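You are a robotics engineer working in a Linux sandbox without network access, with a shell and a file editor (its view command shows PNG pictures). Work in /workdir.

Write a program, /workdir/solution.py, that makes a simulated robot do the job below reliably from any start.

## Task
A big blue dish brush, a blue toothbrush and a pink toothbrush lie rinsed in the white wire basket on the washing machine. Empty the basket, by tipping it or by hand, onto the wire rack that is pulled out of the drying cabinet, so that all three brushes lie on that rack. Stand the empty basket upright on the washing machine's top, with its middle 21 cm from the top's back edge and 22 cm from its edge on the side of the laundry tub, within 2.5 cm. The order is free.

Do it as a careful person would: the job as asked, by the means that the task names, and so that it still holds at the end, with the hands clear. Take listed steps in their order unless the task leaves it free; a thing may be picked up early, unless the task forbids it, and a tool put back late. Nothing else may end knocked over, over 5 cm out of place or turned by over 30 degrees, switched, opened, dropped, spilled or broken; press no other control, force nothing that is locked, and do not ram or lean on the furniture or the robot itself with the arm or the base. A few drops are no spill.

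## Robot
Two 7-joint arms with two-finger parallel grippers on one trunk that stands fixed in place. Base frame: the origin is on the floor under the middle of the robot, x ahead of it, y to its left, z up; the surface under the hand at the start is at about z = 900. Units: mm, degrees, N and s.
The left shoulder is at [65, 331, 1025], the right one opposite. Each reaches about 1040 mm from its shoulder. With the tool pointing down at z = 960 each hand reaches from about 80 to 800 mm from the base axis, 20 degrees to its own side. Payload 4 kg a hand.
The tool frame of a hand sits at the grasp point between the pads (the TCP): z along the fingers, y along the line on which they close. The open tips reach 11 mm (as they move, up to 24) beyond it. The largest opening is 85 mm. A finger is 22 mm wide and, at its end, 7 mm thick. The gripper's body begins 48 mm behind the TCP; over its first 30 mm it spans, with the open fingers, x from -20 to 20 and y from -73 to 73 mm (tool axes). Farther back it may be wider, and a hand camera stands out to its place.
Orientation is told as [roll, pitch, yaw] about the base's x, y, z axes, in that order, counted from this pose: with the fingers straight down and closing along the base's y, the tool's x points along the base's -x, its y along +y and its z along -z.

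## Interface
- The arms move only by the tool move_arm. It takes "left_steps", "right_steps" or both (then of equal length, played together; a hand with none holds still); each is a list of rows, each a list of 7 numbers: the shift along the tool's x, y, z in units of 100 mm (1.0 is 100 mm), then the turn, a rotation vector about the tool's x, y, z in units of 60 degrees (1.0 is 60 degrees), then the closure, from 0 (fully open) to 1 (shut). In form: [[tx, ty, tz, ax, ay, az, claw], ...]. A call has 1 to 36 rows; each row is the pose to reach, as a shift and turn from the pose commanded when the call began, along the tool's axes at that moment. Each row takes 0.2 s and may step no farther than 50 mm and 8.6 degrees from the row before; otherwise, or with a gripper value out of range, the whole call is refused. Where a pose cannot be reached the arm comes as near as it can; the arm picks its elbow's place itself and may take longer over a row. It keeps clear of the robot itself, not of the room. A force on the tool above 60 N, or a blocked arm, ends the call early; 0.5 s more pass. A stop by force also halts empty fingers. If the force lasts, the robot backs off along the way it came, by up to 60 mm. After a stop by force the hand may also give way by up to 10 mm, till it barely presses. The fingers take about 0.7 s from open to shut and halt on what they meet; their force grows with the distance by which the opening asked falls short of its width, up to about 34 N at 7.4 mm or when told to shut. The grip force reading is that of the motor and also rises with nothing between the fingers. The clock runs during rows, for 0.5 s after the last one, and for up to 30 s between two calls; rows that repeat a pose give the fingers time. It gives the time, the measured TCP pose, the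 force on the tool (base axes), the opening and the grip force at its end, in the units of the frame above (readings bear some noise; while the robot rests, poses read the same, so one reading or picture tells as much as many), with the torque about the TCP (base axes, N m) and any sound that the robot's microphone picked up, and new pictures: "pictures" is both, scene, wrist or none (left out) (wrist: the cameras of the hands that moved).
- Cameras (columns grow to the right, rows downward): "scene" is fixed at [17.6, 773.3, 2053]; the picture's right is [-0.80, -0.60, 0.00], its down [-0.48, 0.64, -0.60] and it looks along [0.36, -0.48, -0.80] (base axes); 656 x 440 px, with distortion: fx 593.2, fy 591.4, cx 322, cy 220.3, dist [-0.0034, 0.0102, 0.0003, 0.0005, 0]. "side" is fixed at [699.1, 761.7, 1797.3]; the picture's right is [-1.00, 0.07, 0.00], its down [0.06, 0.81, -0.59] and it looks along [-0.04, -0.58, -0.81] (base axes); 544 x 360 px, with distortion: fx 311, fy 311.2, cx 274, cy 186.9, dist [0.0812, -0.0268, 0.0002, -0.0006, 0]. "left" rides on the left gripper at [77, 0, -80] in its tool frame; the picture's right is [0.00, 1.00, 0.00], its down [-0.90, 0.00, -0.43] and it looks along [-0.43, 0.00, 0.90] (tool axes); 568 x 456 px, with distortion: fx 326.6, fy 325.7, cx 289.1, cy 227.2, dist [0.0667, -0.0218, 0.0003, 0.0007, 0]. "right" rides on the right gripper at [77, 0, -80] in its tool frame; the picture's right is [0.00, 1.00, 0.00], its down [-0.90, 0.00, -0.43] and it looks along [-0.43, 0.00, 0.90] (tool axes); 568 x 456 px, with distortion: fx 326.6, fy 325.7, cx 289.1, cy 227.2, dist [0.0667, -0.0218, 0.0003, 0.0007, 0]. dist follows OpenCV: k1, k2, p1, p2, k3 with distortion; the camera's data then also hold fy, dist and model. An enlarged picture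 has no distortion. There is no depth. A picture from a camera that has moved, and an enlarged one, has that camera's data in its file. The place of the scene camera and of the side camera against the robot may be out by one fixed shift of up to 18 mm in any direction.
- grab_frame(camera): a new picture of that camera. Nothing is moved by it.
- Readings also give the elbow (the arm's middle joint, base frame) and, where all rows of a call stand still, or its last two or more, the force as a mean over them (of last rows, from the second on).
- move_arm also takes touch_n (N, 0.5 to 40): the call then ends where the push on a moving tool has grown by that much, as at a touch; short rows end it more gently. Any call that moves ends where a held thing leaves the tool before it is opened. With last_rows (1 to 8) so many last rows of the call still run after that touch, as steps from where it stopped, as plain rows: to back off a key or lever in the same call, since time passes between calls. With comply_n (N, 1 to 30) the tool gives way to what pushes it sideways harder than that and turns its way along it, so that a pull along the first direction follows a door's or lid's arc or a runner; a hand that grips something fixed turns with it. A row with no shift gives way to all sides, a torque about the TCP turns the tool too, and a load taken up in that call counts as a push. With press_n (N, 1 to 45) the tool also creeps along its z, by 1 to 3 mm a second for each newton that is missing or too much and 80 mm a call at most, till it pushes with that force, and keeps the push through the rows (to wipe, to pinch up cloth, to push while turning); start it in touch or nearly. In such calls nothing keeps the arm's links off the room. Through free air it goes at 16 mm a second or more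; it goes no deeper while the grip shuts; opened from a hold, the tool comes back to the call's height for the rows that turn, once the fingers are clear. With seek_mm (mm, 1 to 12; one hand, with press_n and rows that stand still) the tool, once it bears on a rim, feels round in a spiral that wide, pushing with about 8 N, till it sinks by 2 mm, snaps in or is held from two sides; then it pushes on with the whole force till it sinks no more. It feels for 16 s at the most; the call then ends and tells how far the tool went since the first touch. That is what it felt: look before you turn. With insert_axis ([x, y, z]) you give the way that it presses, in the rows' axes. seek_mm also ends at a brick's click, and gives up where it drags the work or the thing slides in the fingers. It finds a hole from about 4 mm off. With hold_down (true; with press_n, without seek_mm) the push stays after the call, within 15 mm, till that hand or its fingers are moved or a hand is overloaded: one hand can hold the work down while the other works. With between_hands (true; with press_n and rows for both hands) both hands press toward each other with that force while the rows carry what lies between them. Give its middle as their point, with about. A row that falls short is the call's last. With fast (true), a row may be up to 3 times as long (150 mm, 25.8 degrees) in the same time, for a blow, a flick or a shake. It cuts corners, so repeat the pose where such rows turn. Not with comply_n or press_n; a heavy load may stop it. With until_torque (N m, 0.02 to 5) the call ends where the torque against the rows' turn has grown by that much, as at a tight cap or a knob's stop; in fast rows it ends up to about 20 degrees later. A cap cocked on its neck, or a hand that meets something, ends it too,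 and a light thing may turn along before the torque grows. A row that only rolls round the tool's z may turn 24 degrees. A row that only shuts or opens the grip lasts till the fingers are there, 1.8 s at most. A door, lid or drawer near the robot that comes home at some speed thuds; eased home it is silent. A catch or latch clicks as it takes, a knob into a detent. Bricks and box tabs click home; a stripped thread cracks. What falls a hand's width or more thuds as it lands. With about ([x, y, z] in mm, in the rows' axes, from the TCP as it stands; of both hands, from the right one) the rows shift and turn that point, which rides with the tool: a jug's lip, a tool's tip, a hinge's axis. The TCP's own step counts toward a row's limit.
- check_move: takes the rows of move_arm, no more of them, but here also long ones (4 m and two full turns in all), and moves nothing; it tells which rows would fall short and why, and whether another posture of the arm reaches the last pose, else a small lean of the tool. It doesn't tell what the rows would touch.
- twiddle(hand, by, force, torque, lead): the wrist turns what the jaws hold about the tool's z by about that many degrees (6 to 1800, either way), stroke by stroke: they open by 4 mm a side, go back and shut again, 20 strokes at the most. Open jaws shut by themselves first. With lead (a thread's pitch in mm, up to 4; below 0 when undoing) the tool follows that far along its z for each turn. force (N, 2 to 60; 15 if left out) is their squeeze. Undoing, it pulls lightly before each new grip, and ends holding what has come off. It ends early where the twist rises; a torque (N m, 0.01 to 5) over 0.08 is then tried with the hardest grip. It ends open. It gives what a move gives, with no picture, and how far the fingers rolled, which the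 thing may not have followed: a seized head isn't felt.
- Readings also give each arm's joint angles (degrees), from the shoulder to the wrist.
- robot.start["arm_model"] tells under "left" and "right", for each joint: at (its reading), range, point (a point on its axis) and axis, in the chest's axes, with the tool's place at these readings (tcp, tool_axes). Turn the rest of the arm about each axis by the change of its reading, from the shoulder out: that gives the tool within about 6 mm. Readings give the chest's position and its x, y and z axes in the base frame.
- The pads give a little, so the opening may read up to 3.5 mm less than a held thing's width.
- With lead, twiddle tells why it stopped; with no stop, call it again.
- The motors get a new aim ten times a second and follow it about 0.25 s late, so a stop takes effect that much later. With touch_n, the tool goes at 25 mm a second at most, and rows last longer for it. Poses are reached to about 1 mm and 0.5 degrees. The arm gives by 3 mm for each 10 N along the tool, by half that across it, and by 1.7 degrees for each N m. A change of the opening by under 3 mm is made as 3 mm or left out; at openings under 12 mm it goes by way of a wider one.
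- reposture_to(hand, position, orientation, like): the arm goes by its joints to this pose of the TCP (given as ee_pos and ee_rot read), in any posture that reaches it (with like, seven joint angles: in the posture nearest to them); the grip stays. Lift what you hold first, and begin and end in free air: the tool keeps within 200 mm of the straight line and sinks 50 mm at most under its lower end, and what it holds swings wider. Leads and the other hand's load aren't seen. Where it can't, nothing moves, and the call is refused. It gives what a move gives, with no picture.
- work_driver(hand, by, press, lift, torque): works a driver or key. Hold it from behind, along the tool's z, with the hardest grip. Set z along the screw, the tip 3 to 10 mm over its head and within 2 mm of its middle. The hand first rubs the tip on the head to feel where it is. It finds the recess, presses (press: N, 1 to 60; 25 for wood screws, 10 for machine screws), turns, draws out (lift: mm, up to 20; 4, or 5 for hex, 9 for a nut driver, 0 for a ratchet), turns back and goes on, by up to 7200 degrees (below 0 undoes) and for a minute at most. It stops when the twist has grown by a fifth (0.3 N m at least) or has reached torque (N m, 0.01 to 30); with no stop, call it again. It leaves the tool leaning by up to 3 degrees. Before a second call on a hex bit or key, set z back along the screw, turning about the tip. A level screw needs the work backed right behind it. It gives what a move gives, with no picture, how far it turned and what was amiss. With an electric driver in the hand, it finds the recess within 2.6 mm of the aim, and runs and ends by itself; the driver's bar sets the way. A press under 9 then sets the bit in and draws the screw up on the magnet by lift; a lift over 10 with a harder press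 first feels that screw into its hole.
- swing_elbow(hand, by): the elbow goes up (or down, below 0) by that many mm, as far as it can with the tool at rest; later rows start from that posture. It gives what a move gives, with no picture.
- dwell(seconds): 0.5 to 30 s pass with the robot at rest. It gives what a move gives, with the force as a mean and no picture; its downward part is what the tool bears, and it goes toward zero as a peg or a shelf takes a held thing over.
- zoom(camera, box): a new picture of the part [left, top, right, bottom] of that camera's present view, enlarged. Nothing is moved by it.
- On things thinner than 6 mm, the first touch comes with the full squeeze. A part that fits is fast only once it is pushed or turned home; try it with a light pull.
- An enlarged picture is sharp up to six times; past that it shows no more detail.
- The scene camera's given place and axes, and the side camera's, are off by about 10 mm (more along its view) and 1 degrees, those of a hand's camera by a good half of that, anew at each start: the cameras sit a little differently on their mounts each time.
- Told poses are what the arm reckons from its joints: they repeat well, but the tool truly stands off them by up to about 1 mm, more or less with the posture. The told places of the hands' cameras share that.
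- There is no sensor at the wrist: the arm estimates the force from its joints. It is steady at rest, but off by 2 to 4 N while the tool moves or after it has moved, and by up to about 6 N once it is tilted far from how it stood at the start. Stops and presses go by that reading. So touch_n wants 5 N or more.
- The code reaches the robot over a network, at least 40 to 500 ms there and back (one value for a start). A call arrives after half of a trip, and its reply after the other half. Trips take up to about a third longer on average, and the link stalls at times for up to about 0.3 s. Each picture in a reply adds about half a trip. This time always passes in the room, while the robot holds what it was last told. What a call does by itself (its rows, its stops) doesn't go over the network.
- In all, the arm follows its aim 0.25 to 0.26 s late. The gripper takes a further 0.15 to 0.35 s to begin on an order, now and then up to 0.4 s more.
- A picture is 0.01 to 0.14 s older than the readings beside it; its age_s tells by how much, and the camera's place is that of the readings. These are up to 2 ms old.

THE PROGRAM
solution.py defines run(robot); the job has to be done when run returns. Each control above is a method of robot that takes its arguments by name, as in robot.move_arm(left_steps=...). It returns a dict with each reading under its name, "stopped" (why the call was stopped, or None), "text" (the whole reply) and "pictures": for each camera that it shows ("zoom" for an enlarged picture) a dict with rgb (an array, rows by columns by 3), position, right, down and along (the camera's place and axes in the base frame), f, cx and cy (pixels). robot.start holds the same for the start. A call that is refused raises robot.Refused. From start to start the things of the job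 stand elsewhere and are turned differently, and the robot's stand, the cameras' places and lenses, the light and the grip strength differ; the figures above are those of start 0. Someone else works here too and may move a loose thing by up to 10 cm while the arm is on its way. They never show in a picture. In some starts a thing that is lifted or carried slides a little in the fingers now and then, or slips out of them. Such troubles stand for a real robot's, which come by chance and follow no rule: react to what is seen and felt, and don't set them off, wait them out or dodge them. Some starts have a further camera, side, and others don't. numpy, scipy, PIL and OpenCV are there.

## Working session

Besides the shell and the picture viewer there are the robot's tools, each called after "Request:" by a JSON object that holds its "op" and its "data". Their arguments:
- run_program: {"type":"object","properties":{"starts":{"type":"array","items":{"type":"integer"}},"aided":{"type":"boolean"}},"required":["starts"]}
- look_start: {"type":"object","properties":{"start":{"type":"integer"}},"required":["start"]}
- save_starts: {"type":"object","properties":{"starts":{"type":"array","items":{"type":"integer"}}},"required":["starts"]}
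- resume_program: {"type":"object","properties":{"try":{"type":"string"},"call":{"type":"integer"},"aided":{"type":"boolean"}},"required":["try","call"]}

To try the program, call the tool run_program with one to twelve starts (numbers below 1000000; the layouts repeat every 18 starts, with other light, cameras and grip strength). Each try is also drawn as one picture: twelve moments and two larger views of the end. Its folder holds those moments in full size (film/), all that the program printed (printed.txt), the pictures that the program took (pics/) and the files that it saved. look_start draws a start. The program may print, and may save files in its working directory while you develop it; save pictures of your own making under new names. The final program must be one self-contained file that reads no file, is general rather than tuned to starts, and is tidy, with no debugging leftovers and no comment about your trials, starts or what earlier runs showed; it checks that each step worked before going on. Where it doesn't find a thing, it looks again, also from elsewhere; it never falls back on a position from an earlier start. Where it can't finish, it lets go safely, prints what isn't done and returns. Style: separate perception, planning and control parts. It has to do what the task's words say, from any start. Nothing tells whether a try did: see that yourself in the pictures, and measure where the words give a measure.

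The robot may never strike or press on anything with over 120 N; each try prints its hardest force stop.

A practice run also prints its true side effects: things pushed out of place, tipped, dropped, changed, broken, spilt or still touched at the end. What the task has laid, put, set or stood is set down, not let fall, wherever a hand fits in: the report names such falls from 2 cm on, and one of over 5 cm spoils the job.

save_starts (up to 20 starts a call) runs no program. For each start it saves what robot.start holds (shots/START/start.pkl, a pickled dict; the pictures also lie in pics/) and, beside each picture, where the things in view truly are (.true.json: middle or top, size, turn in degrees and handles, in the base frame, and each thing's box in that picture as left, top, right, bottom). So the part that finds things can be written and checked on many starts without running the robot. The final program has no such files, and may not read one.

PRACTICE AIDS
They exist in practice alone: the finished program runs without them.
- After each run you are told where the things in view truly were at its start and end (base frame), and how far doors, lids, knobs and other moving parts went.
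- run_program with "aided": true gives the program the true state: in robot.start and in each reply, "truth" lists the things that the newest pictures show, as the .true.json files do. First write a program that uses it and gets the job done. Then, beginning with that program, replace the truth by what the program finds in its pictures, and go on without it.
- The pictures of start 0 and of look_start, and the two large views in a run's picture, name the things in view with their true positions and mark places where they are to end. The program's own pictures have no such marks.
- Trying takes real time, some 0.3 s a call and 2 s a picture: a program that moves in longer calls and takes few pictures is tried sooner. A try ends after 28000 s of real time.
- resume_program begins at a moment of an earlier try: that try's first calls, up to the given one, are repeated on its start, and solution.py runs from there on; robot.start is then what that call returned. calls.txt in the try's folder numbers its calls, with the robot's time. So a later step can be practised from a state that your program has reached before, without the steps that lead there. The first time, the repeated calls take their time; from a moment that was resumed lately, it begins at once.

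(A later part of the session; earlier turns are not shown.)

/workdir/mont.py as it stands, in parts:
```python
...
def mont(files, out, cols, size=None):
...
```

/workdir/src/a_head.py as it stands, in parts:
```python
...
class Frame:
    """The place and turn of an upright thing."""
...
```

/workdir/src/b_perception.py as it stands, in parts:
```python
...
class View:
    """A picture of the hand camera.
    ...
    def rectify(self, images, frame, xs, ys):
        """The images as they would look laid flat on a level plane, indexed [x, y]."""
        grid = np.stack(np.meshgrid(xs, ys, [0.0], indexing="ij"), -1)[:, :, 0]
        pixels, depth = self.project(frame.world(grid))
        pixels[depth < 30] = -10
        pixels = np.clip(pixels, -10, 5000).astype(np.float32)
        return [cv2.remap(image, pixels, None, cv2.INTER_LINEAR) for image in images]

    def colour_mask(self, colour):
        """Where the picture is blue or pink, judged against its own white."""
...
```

```bash
cd /workdir; cat src/b_perception.py; cat t_fit.py; cat base.py; cat kin.py
```

```text
# ======================================================================================
# Perception
# ======================================================================================

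NO_OFFSET = np.zeros(6)
SCAN_CELL = 2.5


class View:
    """A picture of the hand camera.

    `offset` is how the camera sits off its told pose: a shift and a turn in its own axes.
    """

    def __init__(self, picture, opening, offset=NO_OFFSET):
        self.rgb = np.asarray(picture["rgb"], np.float32)
        self.offset = offset
        self.told_at = np.array(picture["position"], float)
        left, _, right = np.linalg.svd(np.array([picture[k] for k in ("right", "down", "along")]).T)
        self.told_axes = left @ right
        self.focal = np.array([picture["f"], picture.get("fy", picture["f"])])
        self.centre = np.array([picture["cx"], picture["cy"]])
        self.distortion = np.array(picture.get("dist", np.zeros(5)), float)
        self.shade = np.log(self.rgb.mean(2) + 20)
        self.whiteness = np.log(self.rgb.min(2) + 20)
        self.free = self._free_of_fingers(opening)

    def _pixels(self, points):
        depth = np.maximum(points[..., 2], 1.0)
        x, y = points[..., 0] / depth, points[..., 1] / depth
        k1, k2, p1, p2, k3 = self.distortion
        r = np.minimum(x * x + y * y, 1.6)
        gain = 1 + r * (k1 + r * (k2 + r * k3))
        bent = np.stack([x * gain + 2 * p1 * x * y + p2 * (r + 2 * x * x),
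                         y * gain + 2 * p2 * x * y + p1 * (r + 2 * y * y)], -1)
        return bent * self.focal + self.centre

    def _free_of_fingers(self, opening):
        sin, cos = np.sin(np.radians(CAMERA_TILT)), np.cos(np.radians(CAMERA_TILT))
        axes = np.array([[0, 1, 0], [-cos, 0, -sin], [-sin, 0, cos]]).T
        hidden = np.zeros(self.rgb.shape[:2], np.uint8)
        for part in finger_parts(opening):
            pixels = self._pixels((part - CAMERA_MOUNT) @ axes - self.offset[:3])
            cv2.fillConvexPoly(hidden, cv2.convexHull(pixels.astype(np.int32)), 1)
        hidden = cv2.dilate(hidden, np.ones((21, 21), np.uint8))
        hidden[:4] = hidden[-4:] = hidden[:, :4] = hidden[:, -4:] = 1
        return (1 - hidden).astype(np.float32)

    def project(self, points, offset=None):
        """The pixels and depths of points."""
        offset = self.offset if offset is None else offset
        seen = ((points - self.told_at) @ self.told_axes - offset[:3]) @ turn(offset[3:], 1)
        return self._pixels(seen), seen[..., 2]

    def rectify(self, images, frame, xs, ys):
        """The images as they would look laid flat on a level plane, indexed [x, y]."""
        grid = np.stack(np.meshgrid(xs, ys, [0.0], indexing="ij"), -1)[:, :, 0]
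        pixels, depth = self.project(frame.world(grid))
        pixels[depth < 30] = -10
        pixels = np.clip(pixels, -10, 5000).astype(np.float32)
        return [cv2.remap(image, pixels, None, cv2.INTER_LINEAR) for image in images]

    def colour_mask(self, colour):
        """Where the picture is blue or pink, judged against its own white."""
        dimmest = self.rgb.min(2)
        white = self.rgb[dimmest >= np.percentile(dimmest, 70)].mean(0)
        balanced = cv2.GaussianBlur(self.rgb * (white.mean() / white), (0, 0), 0.8)
        red, green, blue = cv2.split(balanced + 8)
        if colour == "blue":
            mask = (blue > 1.4 * red) & (blue > 1.2 * green) & (blue > 50)
        else:
            mask = (red > 1.22 * green) & (blue > 1.03 * green) & (red > 1.06 * blue) & (red > 60)
        return mask.astype(np.float32)


@dataclass(frozen=True)
class Fit:
    """An outline laid over pictures: `support` is the share of its visible lines found there."""
    frame: Frame
    offset: np.ndarray
    support: float
    visible: float


class LineEvidence:
    """How much each place of a level plane looks like a wire or an edge of some direction."""

    def __init__(self, view, frame, ticks, wires):
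        image, free = view.rectify([view.shade if wires else view.whiteness, view.free],
                                   frame, ticks, ticks)
        image = cv2.GaussianBlur(image, (0, 0), 0.8 if wires else 1.2)
        self.wires = wires
        self.free = cv2.erode(free, np.ones((7, 7), np.uint8))
        self.dx, self.dy = np.gradient(image)
        self.dxx, self.dxy = np.gradient(self.dx)
        self.dyy = np.gradient(self.dy, axis=1)

    def along(self, direction):
        nx, ny, _ = heading(direction + 90).astype(np.float32)
        if self.wires:
            across = self.dxx * nx * nx + 2 * self.dxy * nx * ny + self.dyy * ny * ny
            strength = np.maximum(abs(across) - abs(self.dxx + self.dyy - across), 0)
            strength = strength / (strength + 0.008)
        else:
            strength = np.maximum(self.dx * nx + self.dy * ny, 0)
            strength = strength / (strength + 0.05)
        strength = cv2.dilate(strength * self.free, np.ones((3, 3), np.uint8))
        return (strength - cv2.blur(strength, (13, 13))) * self.free


def scan(views, outline, around, span, turns, count):
    """The likeliest frames of an outline within `span` of a frame, among the given turns."""
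    half, steps = int(outline.radius / SCAN_CELL) + 1, int(span / SCAN_CELL)
    ticks = np.arange(-half - steps, half + steps + 1) * SCAN_CELL
    groups = outline.level_groups()
    evidence = {height: [LineEvidence(view, around.child(UP * height), ticks, outline.wires)
                         for view in views] for height, _ in groups}
    scores = np.zeros((len(turns), 2 * steps + 1, 2 * steps + 1), np.float32)
    for score, yaw in zip(scores, turns):
        for (height, direction), lines in groups.items():
            template = np.zeros((2 * half + 1, 2 * half + 1), np.float32)
            for line in lines:
                cells = np.rint(np.array(line) @ turn(UP, yaw).T / SCAN_CELL + half).astype(int)
                cv2.line(template, cells[0, 1::-1].tolist(), cells[1, 1::-1].tolist(), 1.0)
            seen = sum(layer.along(yaw + direction) for layer in evidence[height])
            slant = np.abs(heading(yaw)).max()
            score += cv2.matchTemplate(seen, template, cv2.TM_CCORR) / slant
    frames = []
    for _ in range(count):
        k, i, j = np.unravel_index(scores.argmax(), scores.shape)
        frames.append(around.child(np.array([i - steps, j - steps, 0]) * SCAN_CELL, turns[k]))
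        scores[abs(turns - turns[k]) < 6, max(i - 6, 0):i + 7, max(j - 6, 0):j + 7] = -np.inf
    return frames


class LineMatch:
    """Where the points of an outline show in a view, searched for across each line."""

    def __init__(self, view, outline, frame, offset, reach):
        pixels, depth = view.project(frame.world(outline.points), offset)
        along = view.project(frame.world(outline.points + outline.directions), offset)[0] - pixels
        scale = view.focal[0] / np.maximum(depth, 1)
        length = np.linalg.norm(along, axis=1)
        free = map_coordinates(view.free, pixels[:, ::-1].T, order=0) > 0
        seen = np.flatnonzero(free & (depth > 50) & (length > 0.3 * scale))
        pixels, along = pixels[seen], along[seen] / length[seen, None]
        normal = along[:, ::-1] * [1, -1]
        half = outline.thickness[seen] * scale[seen] / 2
        shifts = np.arange(-reach, reach + 0.01, 0.5)
        image = view.shade if outline.wires else view.whiteness

        def profile(aside):
            at = pixels[:, None] + normal[:, None] * (shifts + aside[:, None])[..., None]
            at = at + along[:, None] * np.array([-3.0, 0.0, 3.0])[:, None, None, None]
            return map_coordinates(image, [at[..., 1], at[..., 0]], order=1, mode="nearest").mean(0)

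        if outline.wires:
            first = profile(0.9 - half) - profile(-0.9 - half)
            second = profile(half - 0.9) - profile(half + 0.9)
            strength = (np.sqrt(np.maximum(first, 0) * np.maximum(second, 0))
                        + 0.15 * (abs(first) + abs(second)))
        else:
            strength = profile(half + 1.2) - profile(half - 1.2)
        best = (strength * (1 - 0.4 * (shifts / reach) ** 2)).argmax(1)
        found = (strength[np.arange(len(seen)), best] > 0.012) & (abs(shifts[best]) < reach)
        self.view, self.visible = view, len(seen)
        self.points, self.normal = outline.points[seen[found]], normal[found]
        self.pixels = pixels[found] + self.normal * shifts[best[found], None]

    def errors(self, frame, offset):
        pixels = self.view.project(frame.world(self.points), offset)[0]
        return ((pixels - self.pixels) * self.normal).sum(1)


def refine(views, outline, frame, height_doubt, calibrate=False):
    """Fit an outline's frame to the views and, if asked, the camera's offset along with it."""
    state = np.r_[frame.x, frame.y, frame.z, frame.yaw, views[0].offset]
    prior = np.r_[state[:4], NO_OFFSET]
    doubt = np.array([100, 100, height_doubt, 30, 6, 6, 6, 0.7, 0.7, 0.7])
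    free = 10 if calibrate else 4

    def errors(values):
        return np.concatenate([m.errors(Frame(*values[:4]), values[4:]) for m in matches])

    for reach in (16, 12, 9, 6, 4, 4, 3) if calibrate else (8, 6, 4, 3):
        matches = [LineMatch(view, outline, Frame(*state[:4]), state[4:], reach) for view in views]
        for _ in range(3):
            now = errors(state)
            slope = np.column_stack([(errors(state + 0.01 * step) - now) / 0.01
                                     for step in np.eye(10)[:free]])
            weight = 0.1 / (1 + (now / (0.25 * reach)) ** 2)
            system = slope.T @ (slope * weight[:, None]) + np.diag(doubt[:free] ** -2.0)
            pull = slope.T @ (weight * now) + ((state - prior) / doubt ** 2)[:free]
            state[:free] -= np.linalg.solve(system, pull)
    matches = [LineMatch(view, outline, Frame(*state[:4]), state[4:], 7) for view in views]
    visible = sum(match.visible for match in matches)
    support = (abs(errors(state)) < 2.1).sum() / max(visible, 1)
    return Fit(Frame(*state[:4]), state[4:], support, visible / len(views) / len(outline.points))


def find_outline(views, outline, around, span, turns, height_doubt, least_support, calibrate=False):
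    """The best fit of an outline near a frame, or None if the views don't bear it out."""
    fits = [refine(views, outline, frame, height_doubt, calibrate)
            for frame in scan(views, outline, around, span, turns, 3)]
    best = max(fits, key=lambda fit: fit.support * fit.visible ** 0.5)
    return best if best.support >= least_support and best.visible > 0.3 else None


import pickle, time, sys, glob
exec(open('src/a_head.py').read()+open('src/b_perception.py').read())
np.set_printoptions(precision=1,suppress=True,linewidth=200)
def tr(L):
    T={}
    for l in L:
        t=l['truth']; t=t['things'] if isinstance(t,dict) else t
        for a in t: T[a['name']]=a
    return T
def d(f,p): return 'None' if f is None else f"{f.frame.at-p} {f.frame.yaw:.1f} s{f.support:.2f} v{f.visible:.2f}"
for s in (1,3,7,9,10,11):
    L=pickle.load(open(f'runs/006_start{s}/log.pkl','rb')); T=tr(L); P={l['tag']:l['pic'] for l in L}
    w=np.array(T['washing machine top']['top']); b=np.array(T['freezer basket']['centre'])-[0,0,85]; r=np.array(T['top of the middle drying rack']['top'])
    t=time.time()
    W=find_outline([View(P['S1'],85)],WASHER,Frame(800,300,850,0),200,np.arange(-12,12.1,1),0.1,0); t1=time.time()
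    R=find_outline([View(P[k],85) for k in('R0','R1','R2')],RACK,W.frame.child([-355,-585,50]),120,np.arange(-6,6.1,1),5,0,True); t2=time.time()
    o=R.offset
    B1=find_outline([View(P['S1'],85,o)],BASKET,W.frame,260,np.arange(-10,10.1,2),5,0); t3=time.time()
    B=find_outline([View(P['B0'],85,o)],BASKET,B1.frame,130,np.arange(-10,10.1,2),5,0)
    W2=find_outline([View(P[k],85,o) for k in('S1','W0')],WASHER,W.frame,60,np.arange(-3,3.1,1),0.1,0)
    print(s,'W',d(W,w),'| R',d(R,r),o,'\n   B1',d(B1,b),'| B',d(B,b),'| W2',d(W2,w),np.diff([t,t1,t2,t3]))
import numpy as np, cv2, pickle, time
from scipy.spatial.transform import Rotation as Rot
DOWN=np.diag([-1.,1.,-1.])
def ori(roll=0,pitch=0,yaw=0):
    return Rot.from_euler('xyz',[roll,pitch,yaw],degrees=True).as_matrix()@DOWN
def lean(tilt=0,yaw=0,toward=0):
    ax=np.array([np.sin(np.radians(toward)),-np.cos(np.radians(toward)),0])
    return Rot.from_rotvec(ax*np.radians(tilt)).as_matrix()@ori(0,0,yaw)
class Arms:
    def __init__(s,robot):
        s.r=robot; s.last=robot.start; s.claw={'left':0.,'right':0.}; s.log=[]
    def pose(s,h):
        return np.array(s.last[h+'_ee_pos'],float),ori(*s.last[h+'_ee_rot'])
    def rows(s,h,p,R,claw,step=40,turn=7.5):
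        p0,R0=s.pose(h)
        d=R0.T@(np.array(p,float)-p0); rv=Rot.from_matrix(R0.T@R).as_rotvec(degrees=True)
        n=max(1,int(np.ceil(max(np.linalg.norm(d)/step,np.linalg.norm(rv)/turn))))
        return [list(d*k/n/100)+list(rv*k/n/60)+[claw] for k in range(1,n+1)]
    def go(s,h,p,R,claw=None,step=40,**kw):
        if claw is not None: s.claw[h]=claw
        while True:
            rows=s.rows(h,p,R,s.claw[h],step)
            s.last=s.r.move_arm(**{h+'_steps':rows[:36]},**kw)
            if len(rows)<=36 or s.last['stopped']: break
        l=s.last
        print(h,np.round(p),'->',l[h+'_ee_pos'],l[h+'_ee_rot'],'w',l[h+'_width'],'F',l[h+'_ft_force'],'T',l[h+'_torque'],'q',l[h+'_joint angles'],'el',l[h+'_elbow'],l['stopped'])
        return l
    def snap(s,cam,tag=''):
        r=s.r.grab_frame(camera=cam)
        s.log.append(dict(tag=tag,cam=cam,pic=r['pictures'][cam],state={k:v for k,v in s.last.items() if k not in('pictures','truth')},truth=r.get('truth')))
        return r
    def zoom(s,cam,box,tag=''):
        r=s.r.zoom(camera=cam,box=box)
        s.log.append(dict(tag=tag,cam=cam,zoom=box,pic=r['pictures']['zoom'],state={k:v for k,v in s.last.items() if k not in('pictures','truth')},truth=r.get('truth')))
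        return r
    def save(s): pickle.dump(s.log,open('log.pkl','wb'))
def rpy(R): return [float(v) for v in Rot.from_matrix(R@DOWN.T).as_euler('xyz',degrees=True)]
def repose(A,h,p,R,like):
    A.last=l=A.r.reposture_to(hand=h,position=[float(v) for v in p],orientation=rpy(R),like=like)
    print('REP',h,np.round(p),'->',l[h+'_ee_pos'],l[h+'_ee_rot'],'q',l[h+'_joint angles'],'el',l[h+'_elbow'],l['stopped'],l['clock'])
def truth(r):
    t=r['truth']; t=t['things'] if isinstance(t,dict) else t
    return t
import numpy as np, pickle
from scipy.spatial.transform import Rotation as Rot
from scipy.optimize import least_squares
from base import ori, lean
class Kin:
    def __init__(s,start,h):
        m=start['arm_model'][h]; s.at=np.array(m['at']); s.rng=np.array(m['range']); s.P=np.array(m['point'])+start['chest position']; s.A=np.array(m['axis']); s.A/=np.linalg.norm(s.A,axis=1)[:,None]
        s.tcp=np.array(m['tcp'])+start['chest position']; s.R=np.array(m['tool_axes']).T
    def fk(s,q):
        R=np.eye(3); t=np.zeros(3); pts=[]
        for i in range(7):
            pts.append(R@s.P[i]+t)
            Ri=Rot.from_rotvec(s.A[i]*np.radians(q[i]-s.at[i])).as_matrix()
            t=R@(s.P[i]-Ri@s.P[i])+t; R=R@Ri
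        return R@s.tcp+t,R@s.R,np.array(pts)
    def ik(s,p,R,q0,w=0.02):
        def f(q):
            a,B,pts=s.fk(q)
            return np.r_[a-p,Rot.from_matrix(B@R.T).as_rotvec(degrees=True)*4,w*(q-q0)]
        r=least_squares(f,np.clip(q0,s.rng[:,0]+1,s.rng[:,1]-1),bounds=(s.rng[:,0],s.rng[:,1]))
        return r.x,np.linalg.norm(r.fun[:6])
if __name__=='__main__':
    np.set_printoptions(precision=0,suppress=True,linewidth=200)
    for s in range(18):
        d=pickle.load(open(f'shots/{s}/start.pkl','rb')); print(s,d['left_joint angles'],d['left_elbow'],d['right_joint angles'],d['right_elbow'])
    d=pickle.load(open('shots/0/start.pkl','rb')); K=Kin(d,'left')
    q0=np.array([0,20,0,70,0,90,0.])
    print(K.fk(q0))
    for p,R in [([600,330,1130],lean(25,180)),([660,330,880],lean(10,180)),([770,330,880],lean(15,180)),([400,-180,920],lean(0,90)),([400,-180,920],lean(0,180)),([400,-180,920],lean(0,270)),([880,480,1000],lean(35,180))]:
        q,e=K.ik(np.array(p),R,q0); print(p,q,round(e,1),K.fk(q)[2][[3,5]].ravel())
```

```bash
cd /workdir; cat ex4.py; cat mont.py; cat t2.py; python3 - <<'E'
import pickle
from mont import mont
import cv2
ims=[]
for s in (1,3,7,9,10,11):
    L=pickle.load(open(f'runs/006_start{s}/log.pkl','rb'))
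    for l in L:
        if l['tag']=='B0': ims.append(cv2.cvtColor(l['pic']['rgb'],cv2.COLOR_RGB2BGR))
mont(ims,'v/a.png',3,1)
t=L[-1]['truth']; print(t if not isinstance(t,dict) else t['things'])
E
```

```text
def run(robot):
    A=Arms(robot)
    T={t['name']:t for t in truth(robot.start)}
    b=np.array(T['freezer basket']['centre']); b[2]=0; C=np.array(T['washing machine top']['top'])-[275,300,850]
    repose(A,'right',[230,-330,1510],lean(55,0),[0,-25,0,50,0,100,170])
    repose(A,'left',[430,300,1200],lean(50,180),[0,-15,0,105,0,40,0])
    A.snap('left','S1')
    A.go('left',C+[-170,-60,1130],lean(40,105,-75)); A.snap('left','R0')
    A.go('left',C+[-170,-200,1080],lean(15,180,-60)); A.snap('left','R1')
    A.go('left',C+[-170,-200,1080],lean(10,50,-60)); A.snap('left','R2'); A.snap('scene')
    A.go('left',C+[-140,150,1130],lean(20,140,-30))
    A.go('left',b+[-60,0,1150],lean(25,180)); A.snap('left','B0')
    A.go('left',C+[130,380,1180],lean(45,180)); A.snap('left','W0')
    A.go('left',C+[130,520,1180],lean(35,200)); A.snap('left','W1')
    A.save()
import cv2, numpy as np, sys
def mont(files, out, cols, size=None):
    ims=[cv2.imread(f) if isinstance(f,str) else f for f in files]
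    h=max(i.shape[0] for i in ims); w=max(i.shape[1] for i in ims)
    rows=(len(ims)+cols-1)//cols
    M=np.zeros((rows*h,cols*w,3),np.uint8)
    for k,i in enumerate(ims):
        M[k//cols*h:k//cols*h+i.shape[0],k%cols*w:k%cols*w+i.shape[1]]=i
    if size: M=cv2.resize(M,None,fx=size,fy=size,interpolation=cv2.INTER_AREA)
    cv2.imwrite(out,M)
if __name__=='__main__':
    mont(sys.argv[4:],sys.argv[1],int(sys.argv[2]),float(sys.argv[3]))
import pickle
from mont import mont
exec(open('src/a_head.py').read()+open('src/b_perception.py').read())
def draw(V,outline,frame,col=(0,0,255),im=None):
    im=V.rgb[:,:,::-1].astype(np.uint8).copy() if im is None else im
    uv,z=V.project(frame.world(outline.points))
    for p in uv[z>50]: cv2.circle(im,tuple(np.clip(p*16,-1e5,1e5).astype(int)),16,col,-1,cv2.LINE_AA,4)
    return im
if __name__=='__main__':
    ims=[]
    for s in (11,7,3):
        L=pickle.load(open(f'runs/006_start{s}/log.pkl','rb')); V=View(L[0]['pic'],85)
        im=None
        for f,c in zip(scan([V],WASHER,Frame(800,300,850,0),200,np.arange(-12,12.1,1),3),((0,0,255),(0,255,0),(255,0,0))):
            F=refine([V],WASHER,f,.1); print(s,F.frame.at.round(),F.support,F.visible); im=draw(V,WASHER,F.frame,c,im)
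        im[V.free==0]//=2
        ims.append(im)
    mont(ims,'v/a.png',3)
[{'name': 'dish brush', 'centre': [652.0, 270.0, 876.0], 'size': [250.0, 50.0, 39.0], 'yaw': 0.0, 'tilt': 0, 'foot_top_z': [856.0, 895.0], 'handles': [[587.0, 269.0, 869.0]]}, {'name': 'top of the middle drying rack', 'top': [420.0, -285.0, 900.0], 'size': [440.0, 460.0], 'yaw': -90.0}, {'name': 'toothbrush', 'centre': [622.0, 205.0, 864.0], 'size': [190.0, 15.0, 17.0], 'yaw': 0.0, 'tilt': 0, 'foot_top_z': [856.0, 873.0], 'handles': [[584.0, 205.0, 860.0]]}, {'name': 'toothbrush', 'centre': [692.0, 230.0, 864.0], 'size': [190.0, 15.0, 17.0], 'yaw': 0.0, 'tilt': 0, 'foot_top_z': [856.0, 873.0], 'handles': [[654.0, 230.0, 860.0]]}, {'name': 'freezer basket', 'centre': [652.0, 235.0, 935.0], 'size': [206.0, 392.0, 170.0], 'yaw': -90.0, 'tilt': 0, 'foot_top_z': [850.0, 1020.0]}, {'name': 'washing machine top', 'top': [775.0, 300.0, 850.0], 'size': [580.0, 530.0], 'yaw': -90.0}, {'name': 'folded hand towel', 'centre': [970.0, 535.0, 1407.0], 'size': [238.0, 176.0, 55.0], 'yaw': -90.0, 'tilt': 0, 'foot_top_z': [1370.0, 1443.0]}, {'name': 'washing machine soap drawer', 'centre': [577.0, 485.0, 770.0], 'handles': [[472.0, 490.0, 751.0]], 'moves': 'slides', 'axis': [-1.0, 0.0, 0.0], 'now': 0.0, 'shut_open': [0.0, 200.0]}, {'name': 'laundry tablet', 'centre': [907.0, 259.0, 1389.0], 'size': [40.0, 40.0, 18.0], 'yaw': -78.0, 'tilt': 0, 'foot_top_z': [1380.0, 1398.0]}]
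```

View /workdir/v/a.png

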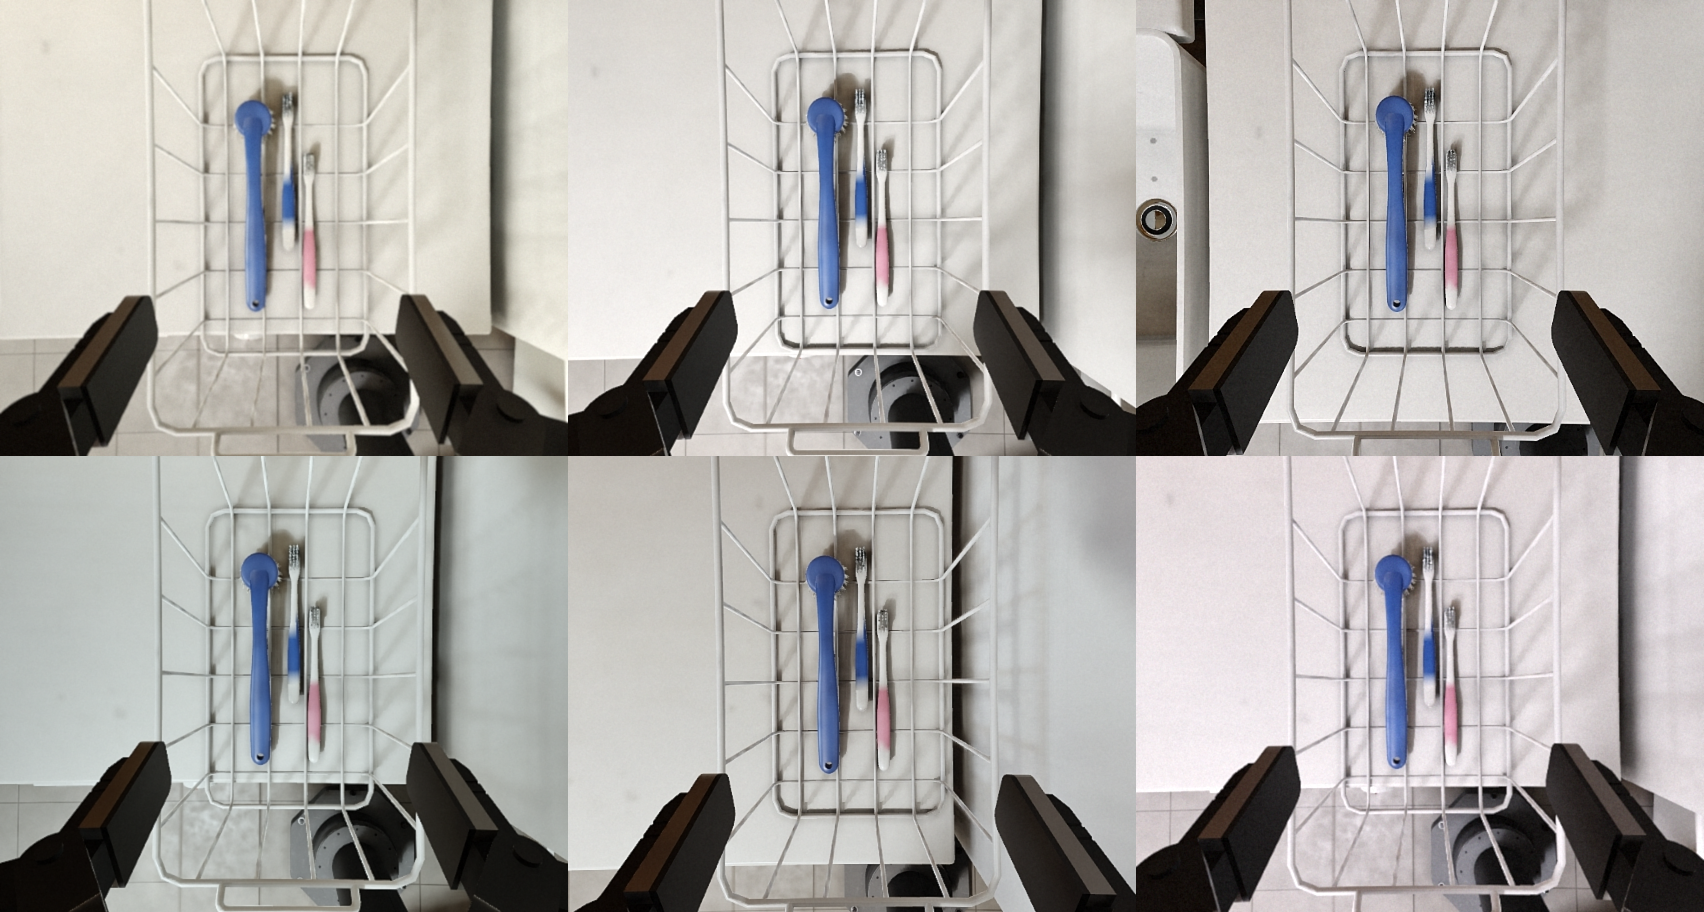

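View /workdir/start0/pics/000_scene.png

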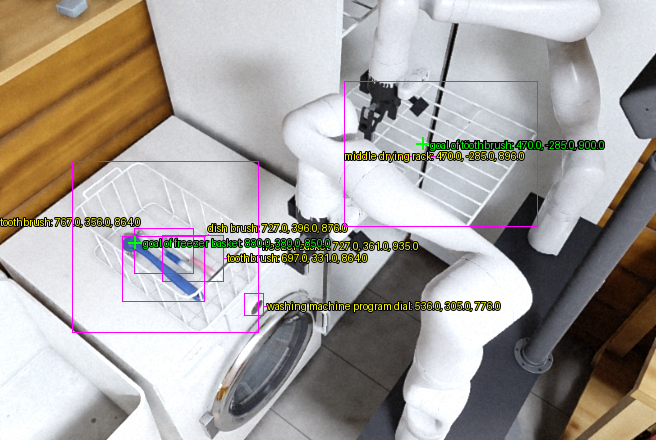

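```bash
cd /workdir; python3 t2.py; python3 - <<'E'
import pickle
for r in ('004_start0','005_start0'):
    L=pickle.load(open(f'runs/{r}/log.pkl','rb'))
    print(r,[(l['tag'],l['cam'],l['state']['left_ee_pos'],l['state']['left_width']) for l in L])
E
```

```text
11 [775. 301. 850.] 0.8620689655172413 0.90625
11 [848. 301. 850.] 0.8229166666666666 1.0
11 [823. 301. 850.] 0.5721925133689839 0.9739583333333334
7 [774. 355. 850.] 0.6127167630057804 0.9010416666666666
7 [856. 355. 850.] 0.5260416666666666 1.0
7 [718. 356. 850.] 0.42073170731707316 0.8541666666666666
3 [775. 247. 850.] 0.8786127167630058 0.9010416666666666
3 [833. 247. 850.] 0.6614583333333334 1.0
3 [852. 247. 850.] 0.6197916666666666 1.0
004_start0 [('b0', 'left', [559.8, 360.8, 1179.9], 85.1), ('', 'scene', [559.8, 360.8, 1179.9], 85.1), ('', 'side', [559.8, 360.8, 1179.9], 85.1), ('b1', 'left', [640.7, 361.5, 1180.3], 85.1), ('b1z', 'left', [640.7, 361.5, 1180.3], 85.1), ('b1z', 'left', [640.7, 361.5, 1180.3], 85.1), ('b1z', 'left', [640.7, 361.5, 1180.3], 85.1), ('b1z', 'left', [640.7, 361.5, 1180.3], 85.1), ('b2', 'left', [659.2, 290.9, 1129.9], 85.1), ('b3', 'left', [660.4, 431.1, 1129.8], 85.1), ('b4', 'left', [640.3, 460.7, 1180.7], 85.1), ('b5', 'left', [640.2, 260.5, 1180.3], 85.1), ('b6', 'left', [700.7, 361.2, 1179.8], 85.1), ('b7', 'left', [699.0, 361.3, 1080.7], 85.1), ('r0', 'left', [380.0, -99.4, 1130.5], 85.1), ('r1', 'left', [378.5, -183.6, 1130.7], 85.1), ('', 'scene', [378.5, -183.6, 1130.7], 85.1), ('', 'side', [378.5, -183.6, 1130.7], 85.1), ('r2', 'left', [380.1, -200.9, 1128.7], 85.1), ('r3', 'left', [380.8, -199.8, 1050.2], 85.1), ('r4', 'left', [379.6, -179.1, 1130.1], 85.1), ('', 'scene', [680.5, 419.7, 1150.6], 85.1), ('', 'side', [680.5, 419.7, 1150.6], 85.1), ('', 'side', [680.5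, 419.7, 1150.6], 85.1), ('', 'scene', [680.5, 419.7, 1150.6], 85.1), ('', 'side', [679.8, 420.8, 1149.8], 34.0), ('', 'scene', [679.8, 420.8, 1149.8], 34.0)]
005_start0 [('sil', 'scene', [600.2, 299.9, 1149.7], 30.1), ('sil', 'scene', [600.0, 300.5, 1150.7], 30.1), ('pre', 'left', [696.9, 395.8, 1080.7], 41.9), ('near', 'left', [713.7, 396.9, 955.1], 41.9), ('down', 'left', [712.7, 396.0, 891.1], 41.9), ('shut', 'left', [713.0, 395.6, 891.8], 21.6), ('lifted', 'left', [696.2, 397.6, 1089.3], 21.6), ('over', 'left', [280.1, -181.4, 1014.4], 20.9), ('put', 'left', [279.8, -180.7, 1045.2], 41.9), ('pre', 'left', [635.6, 331.4, 1080.3], 30.1), ('near', 'left', [652.8, 330.7, 955.4], 30.1), ('down', 'left', [652.6, 330.9, 881.9], 30.1), ('shut', 'left', [652.5, 330.9, 882.0], 15.1), ('lifted', 'left', [634.8, 330.5, 1089.2], 15.1), ('over', 'left', [349.7, -182.9, 1015.6], 14.8), ('put', 'left', [349.7, -183.7, 1045.5], 30.1), ('pre', 'left', [722.8, 355.9, 1080.2], 30.1), ('near', 'left', [737.7, 356.1, 955.7], 30.1), ('down', 'left', [737.6, 355.7, 883.2], 30.1), ('shut', 'left', [737.9, 356.6, 882.9], 15.1), ('lifted', 'left', [727.1, 356.5, 1044.9], 0.0), ('over', 'left', [419.8, -180.8, 1017.7], 0.0), ('put', 'left', [420.7, -180.9, 1045.1], 30.1), ('bpre', 'left', [671.5, 460.3, 1052.6], 42.8), ('bshut', 'left', [706.8, 461.6, 992.5], 4.0), ('', 'side', [707.9, 460.6, 1007.6], 4.0), ('', 'side', [706.2, 460.9, 1031.5], 4.0), ('', 'side', [861.0, 480.4, 1031.1], 4.0), ('', 'side', [859.2, 480.8, 992.5], 4.0), ('', 'side', [818.9, 480.9, 1059.7], 42.8)]
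```

View /workdir/v/a.png

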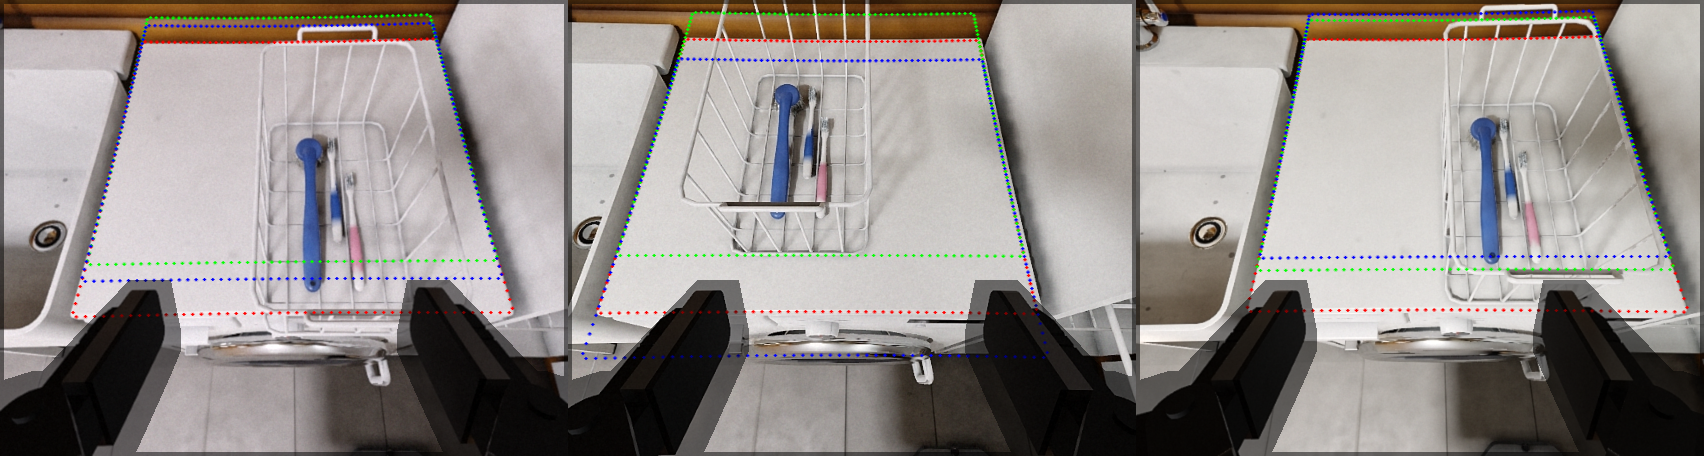

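```bash
cd /workdir; python3 - <<'E'
s=open('src/b_perception.py').read()
s=s.replace("""        self.whiteness = np.log(self.rgb.min(2) + 20)
""","""        dimmest = self.rgb.min(2)
        self.white = self.rgb[dimmest >= np.percentile(dimmest, 70)].mean(0)
        self.whiteness = np.log(np.maximum(dimmest, 0.45 * self.white.min()) + 20)
""")
s=s.replace("""        dimmest = self.rgb.min(2)
        white = self.rgb[dimmest >= np.percentile(dimmest, 70)].mean(0)
        balanced = cv2.GaussianBlur(self.rgb * (white.mean() / white), (0, 0), 0.8)
""","""        balanced = cv2.GaussianBlur(self.rgb * (self.white.mean() / self.white), (0, 0), 0.8)
""")
open('src/b_perception.py','w').write(s)
E
python3 t2.py; python3 t_fit.py
cat > t3.py <<'E'
import pickle
from mont import mont
exec(open('src/a_head.py').read()+open('src/b_perception.py').read())
ims=[]
def show(V,F):
    xs=np.arange(-150,170,.6); ys=np.arange(-60,70,.6)
    rgb,b,p,f=V.rectify([V.rgb,V.colour_mask('blue'),V.colour_mask('pink'),V.free],F,xs,ys)
    im=rgb[:,:,::-1].astype(np.uint8).copy()
    for m,c in ((b,(0,255,255)),(p,(0,255,0))):
        cs,_=cv2.findContours((m>.5).astype(np.uint8),cv2.RETR_LIST,cv2.CHAIN_APPROX_NONE); cv2.drawContours(im,cs,-1,c,1)
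    ims.append(im[::-1,::-1].copy())
for s in (1,3,7,9,10,11):
    L=pickle.load(open(f'runs/006_start{s}/log.pkl','rb')); P={l['tag']:l for l in L}
    t=P['B0']['truth']; t=t['things'] if isinstance(t,dict) else t
    b=[a for a in t if a['name']=='freezer basket'][0]['centre']
    show(View(P['B0']['pic'],85),Frame(b[0],b[1],862,0))
L=pickle.load(open('runs/005_start0/log.pkl','rb')); o=np.array([3.2,0.9,7.0,0.2,-0.2,0.5])
for l in L:
    if l['tag'] in('pre','near'): show(View(l['pic'],l['state']['left_width'],o),Frame(727,361,862,0))
    if l['tag'] in('put',): show(View(l['pic'],l['state']['left_width'],o),Frame(330,-190,906,-90))
mont(ims,'v/a.png',8)
E
python3 t3.py
```

```text
11 [773. 301. 850.] 0.8901734104046243 0.9010416666666666
11 [821. 301. 850.] 0.5668449197860963 0.9739583333333334
11 [722. 301. 850.] 0.7151515151515152 0.859375
7 [775. 354. 850.] 0.5862068965517241 0.90625
7 [748. 355. 850.] 0.4437869822485207 0.8802083333333334
7 [723. 354. 850.] 0.4695121951219512 0.8541666666666666
3 [773. 247. 850.] 0.9075144508670521 0.9010416666666666
3 [833. 247. 850.] 0.6614583333333334 1.0
3 [775. 247. 850.] 0.8735632183908046 0.90625
1 W [-8.4 10.5 -0. ] 1.2 s0.72 v0.90 | R [-2.8 -0.3  2.8] 0.2 s0.93 v0.63 [ 4.   1.3 -3.6  0.5  0.4  0. ] 
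   B1 [-4.1  1.2  5.1] 0.2 s0.83 v0.88 | B [-2.8  0.9  4.2] 0.2 s0.89 v0.87 | W2 [-3.1 -0.1  0. ] 0.3 s0.84 v0.71 [2.1 2.6 1. ]
3 W [-1.5 -3.4 -0. ] -0.0 s0.91 v0.90 | R [-2.4 -1.9  1.8] -0.1 s0.90 v0.63 [ 1.9  0.8 -2.5 -0.3 -0.3  0.2] 
   B1 [-3.2 -1.1  2.3] -0.1 s0.80 v0.93 | B [-2.3  0.   2.3] -0.0 s0.89 v0.87 | W2 [-6.5 -0.4 -0. ] 0.0 s0.90 v0.71 [1.9 2.5 1. ]
7 W [-0.2  3.6  0. ] 0.2 s0.59 v0.91 | R [-1.1  0.4  1.5] 0.1 s0.94 v0.61 [ 0.2  2.5  5.6  0.1  0.1 -0.2] 
   B1 [-1.6  1.8  2.4] 0.0 s0.84 v0.96 | B [-0.8  1.2  1.8] 0.2 s0.93 v0.88 | W2 [-2.5 -0.3  0. ] 0.1 s0.95 v0.71 [2.  2.9 0.9]
9 W [ 6.5 -2.4 -0. ] -0.0 s0.95 v0.91 | R [ 0.8 -1.5  1.8] 0.1 s0.91 v0.62 [ 0.5  1.8 -2.8 -0.3 -0.1 -0.3] 
   B1 [ 0.6 -0.1  3.7] 0.2 s0.79 v0.87 | B [ 0.9 -0.7  2.6] 0.2 s0.90 v0.86 | W2 [-0.2 -1.8 -0. ] 0.2 s0.88 v0.71 [2.2 2.4 0.8]
10 W [-7.4 -1.8  0. ] -0.0 s0.43 v0.90 | R [-1.2 -3.5  0.4] 0.2 s0.93 v0.60 [-2.2 -5.8  9.3 -0.2 -0.1 -0.4] 
   B1 [ 0.  -1.4  3.1] 0.2 s0.78 v0.98 | B [-0.6 -1.4  1.7] 0.3 s0.91 v0.89 | W2 [-2.4 -2.9 -0. ] 0.2 s0.92 v0.72 [1.7 2.  0.7]
11 W [-2.  1.  0.] 0.5 s0.89 v0.90 | R [ 1.  -0.5  2.2] 0.3 s0.93 v0.62 [ 1.3  4.1  1.1  0.6  0.  -0. ] 
   B1 [1.2 0.8 5.2] 0.4 s0.76 v0.87 | B [1.3 0.7 3.8] 0.4 s0.88 v0.88 | W2 [ 2.5 -0.4  0. ] 0.4 s0.87 v0.70 [1.6 2.  0.7]
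```

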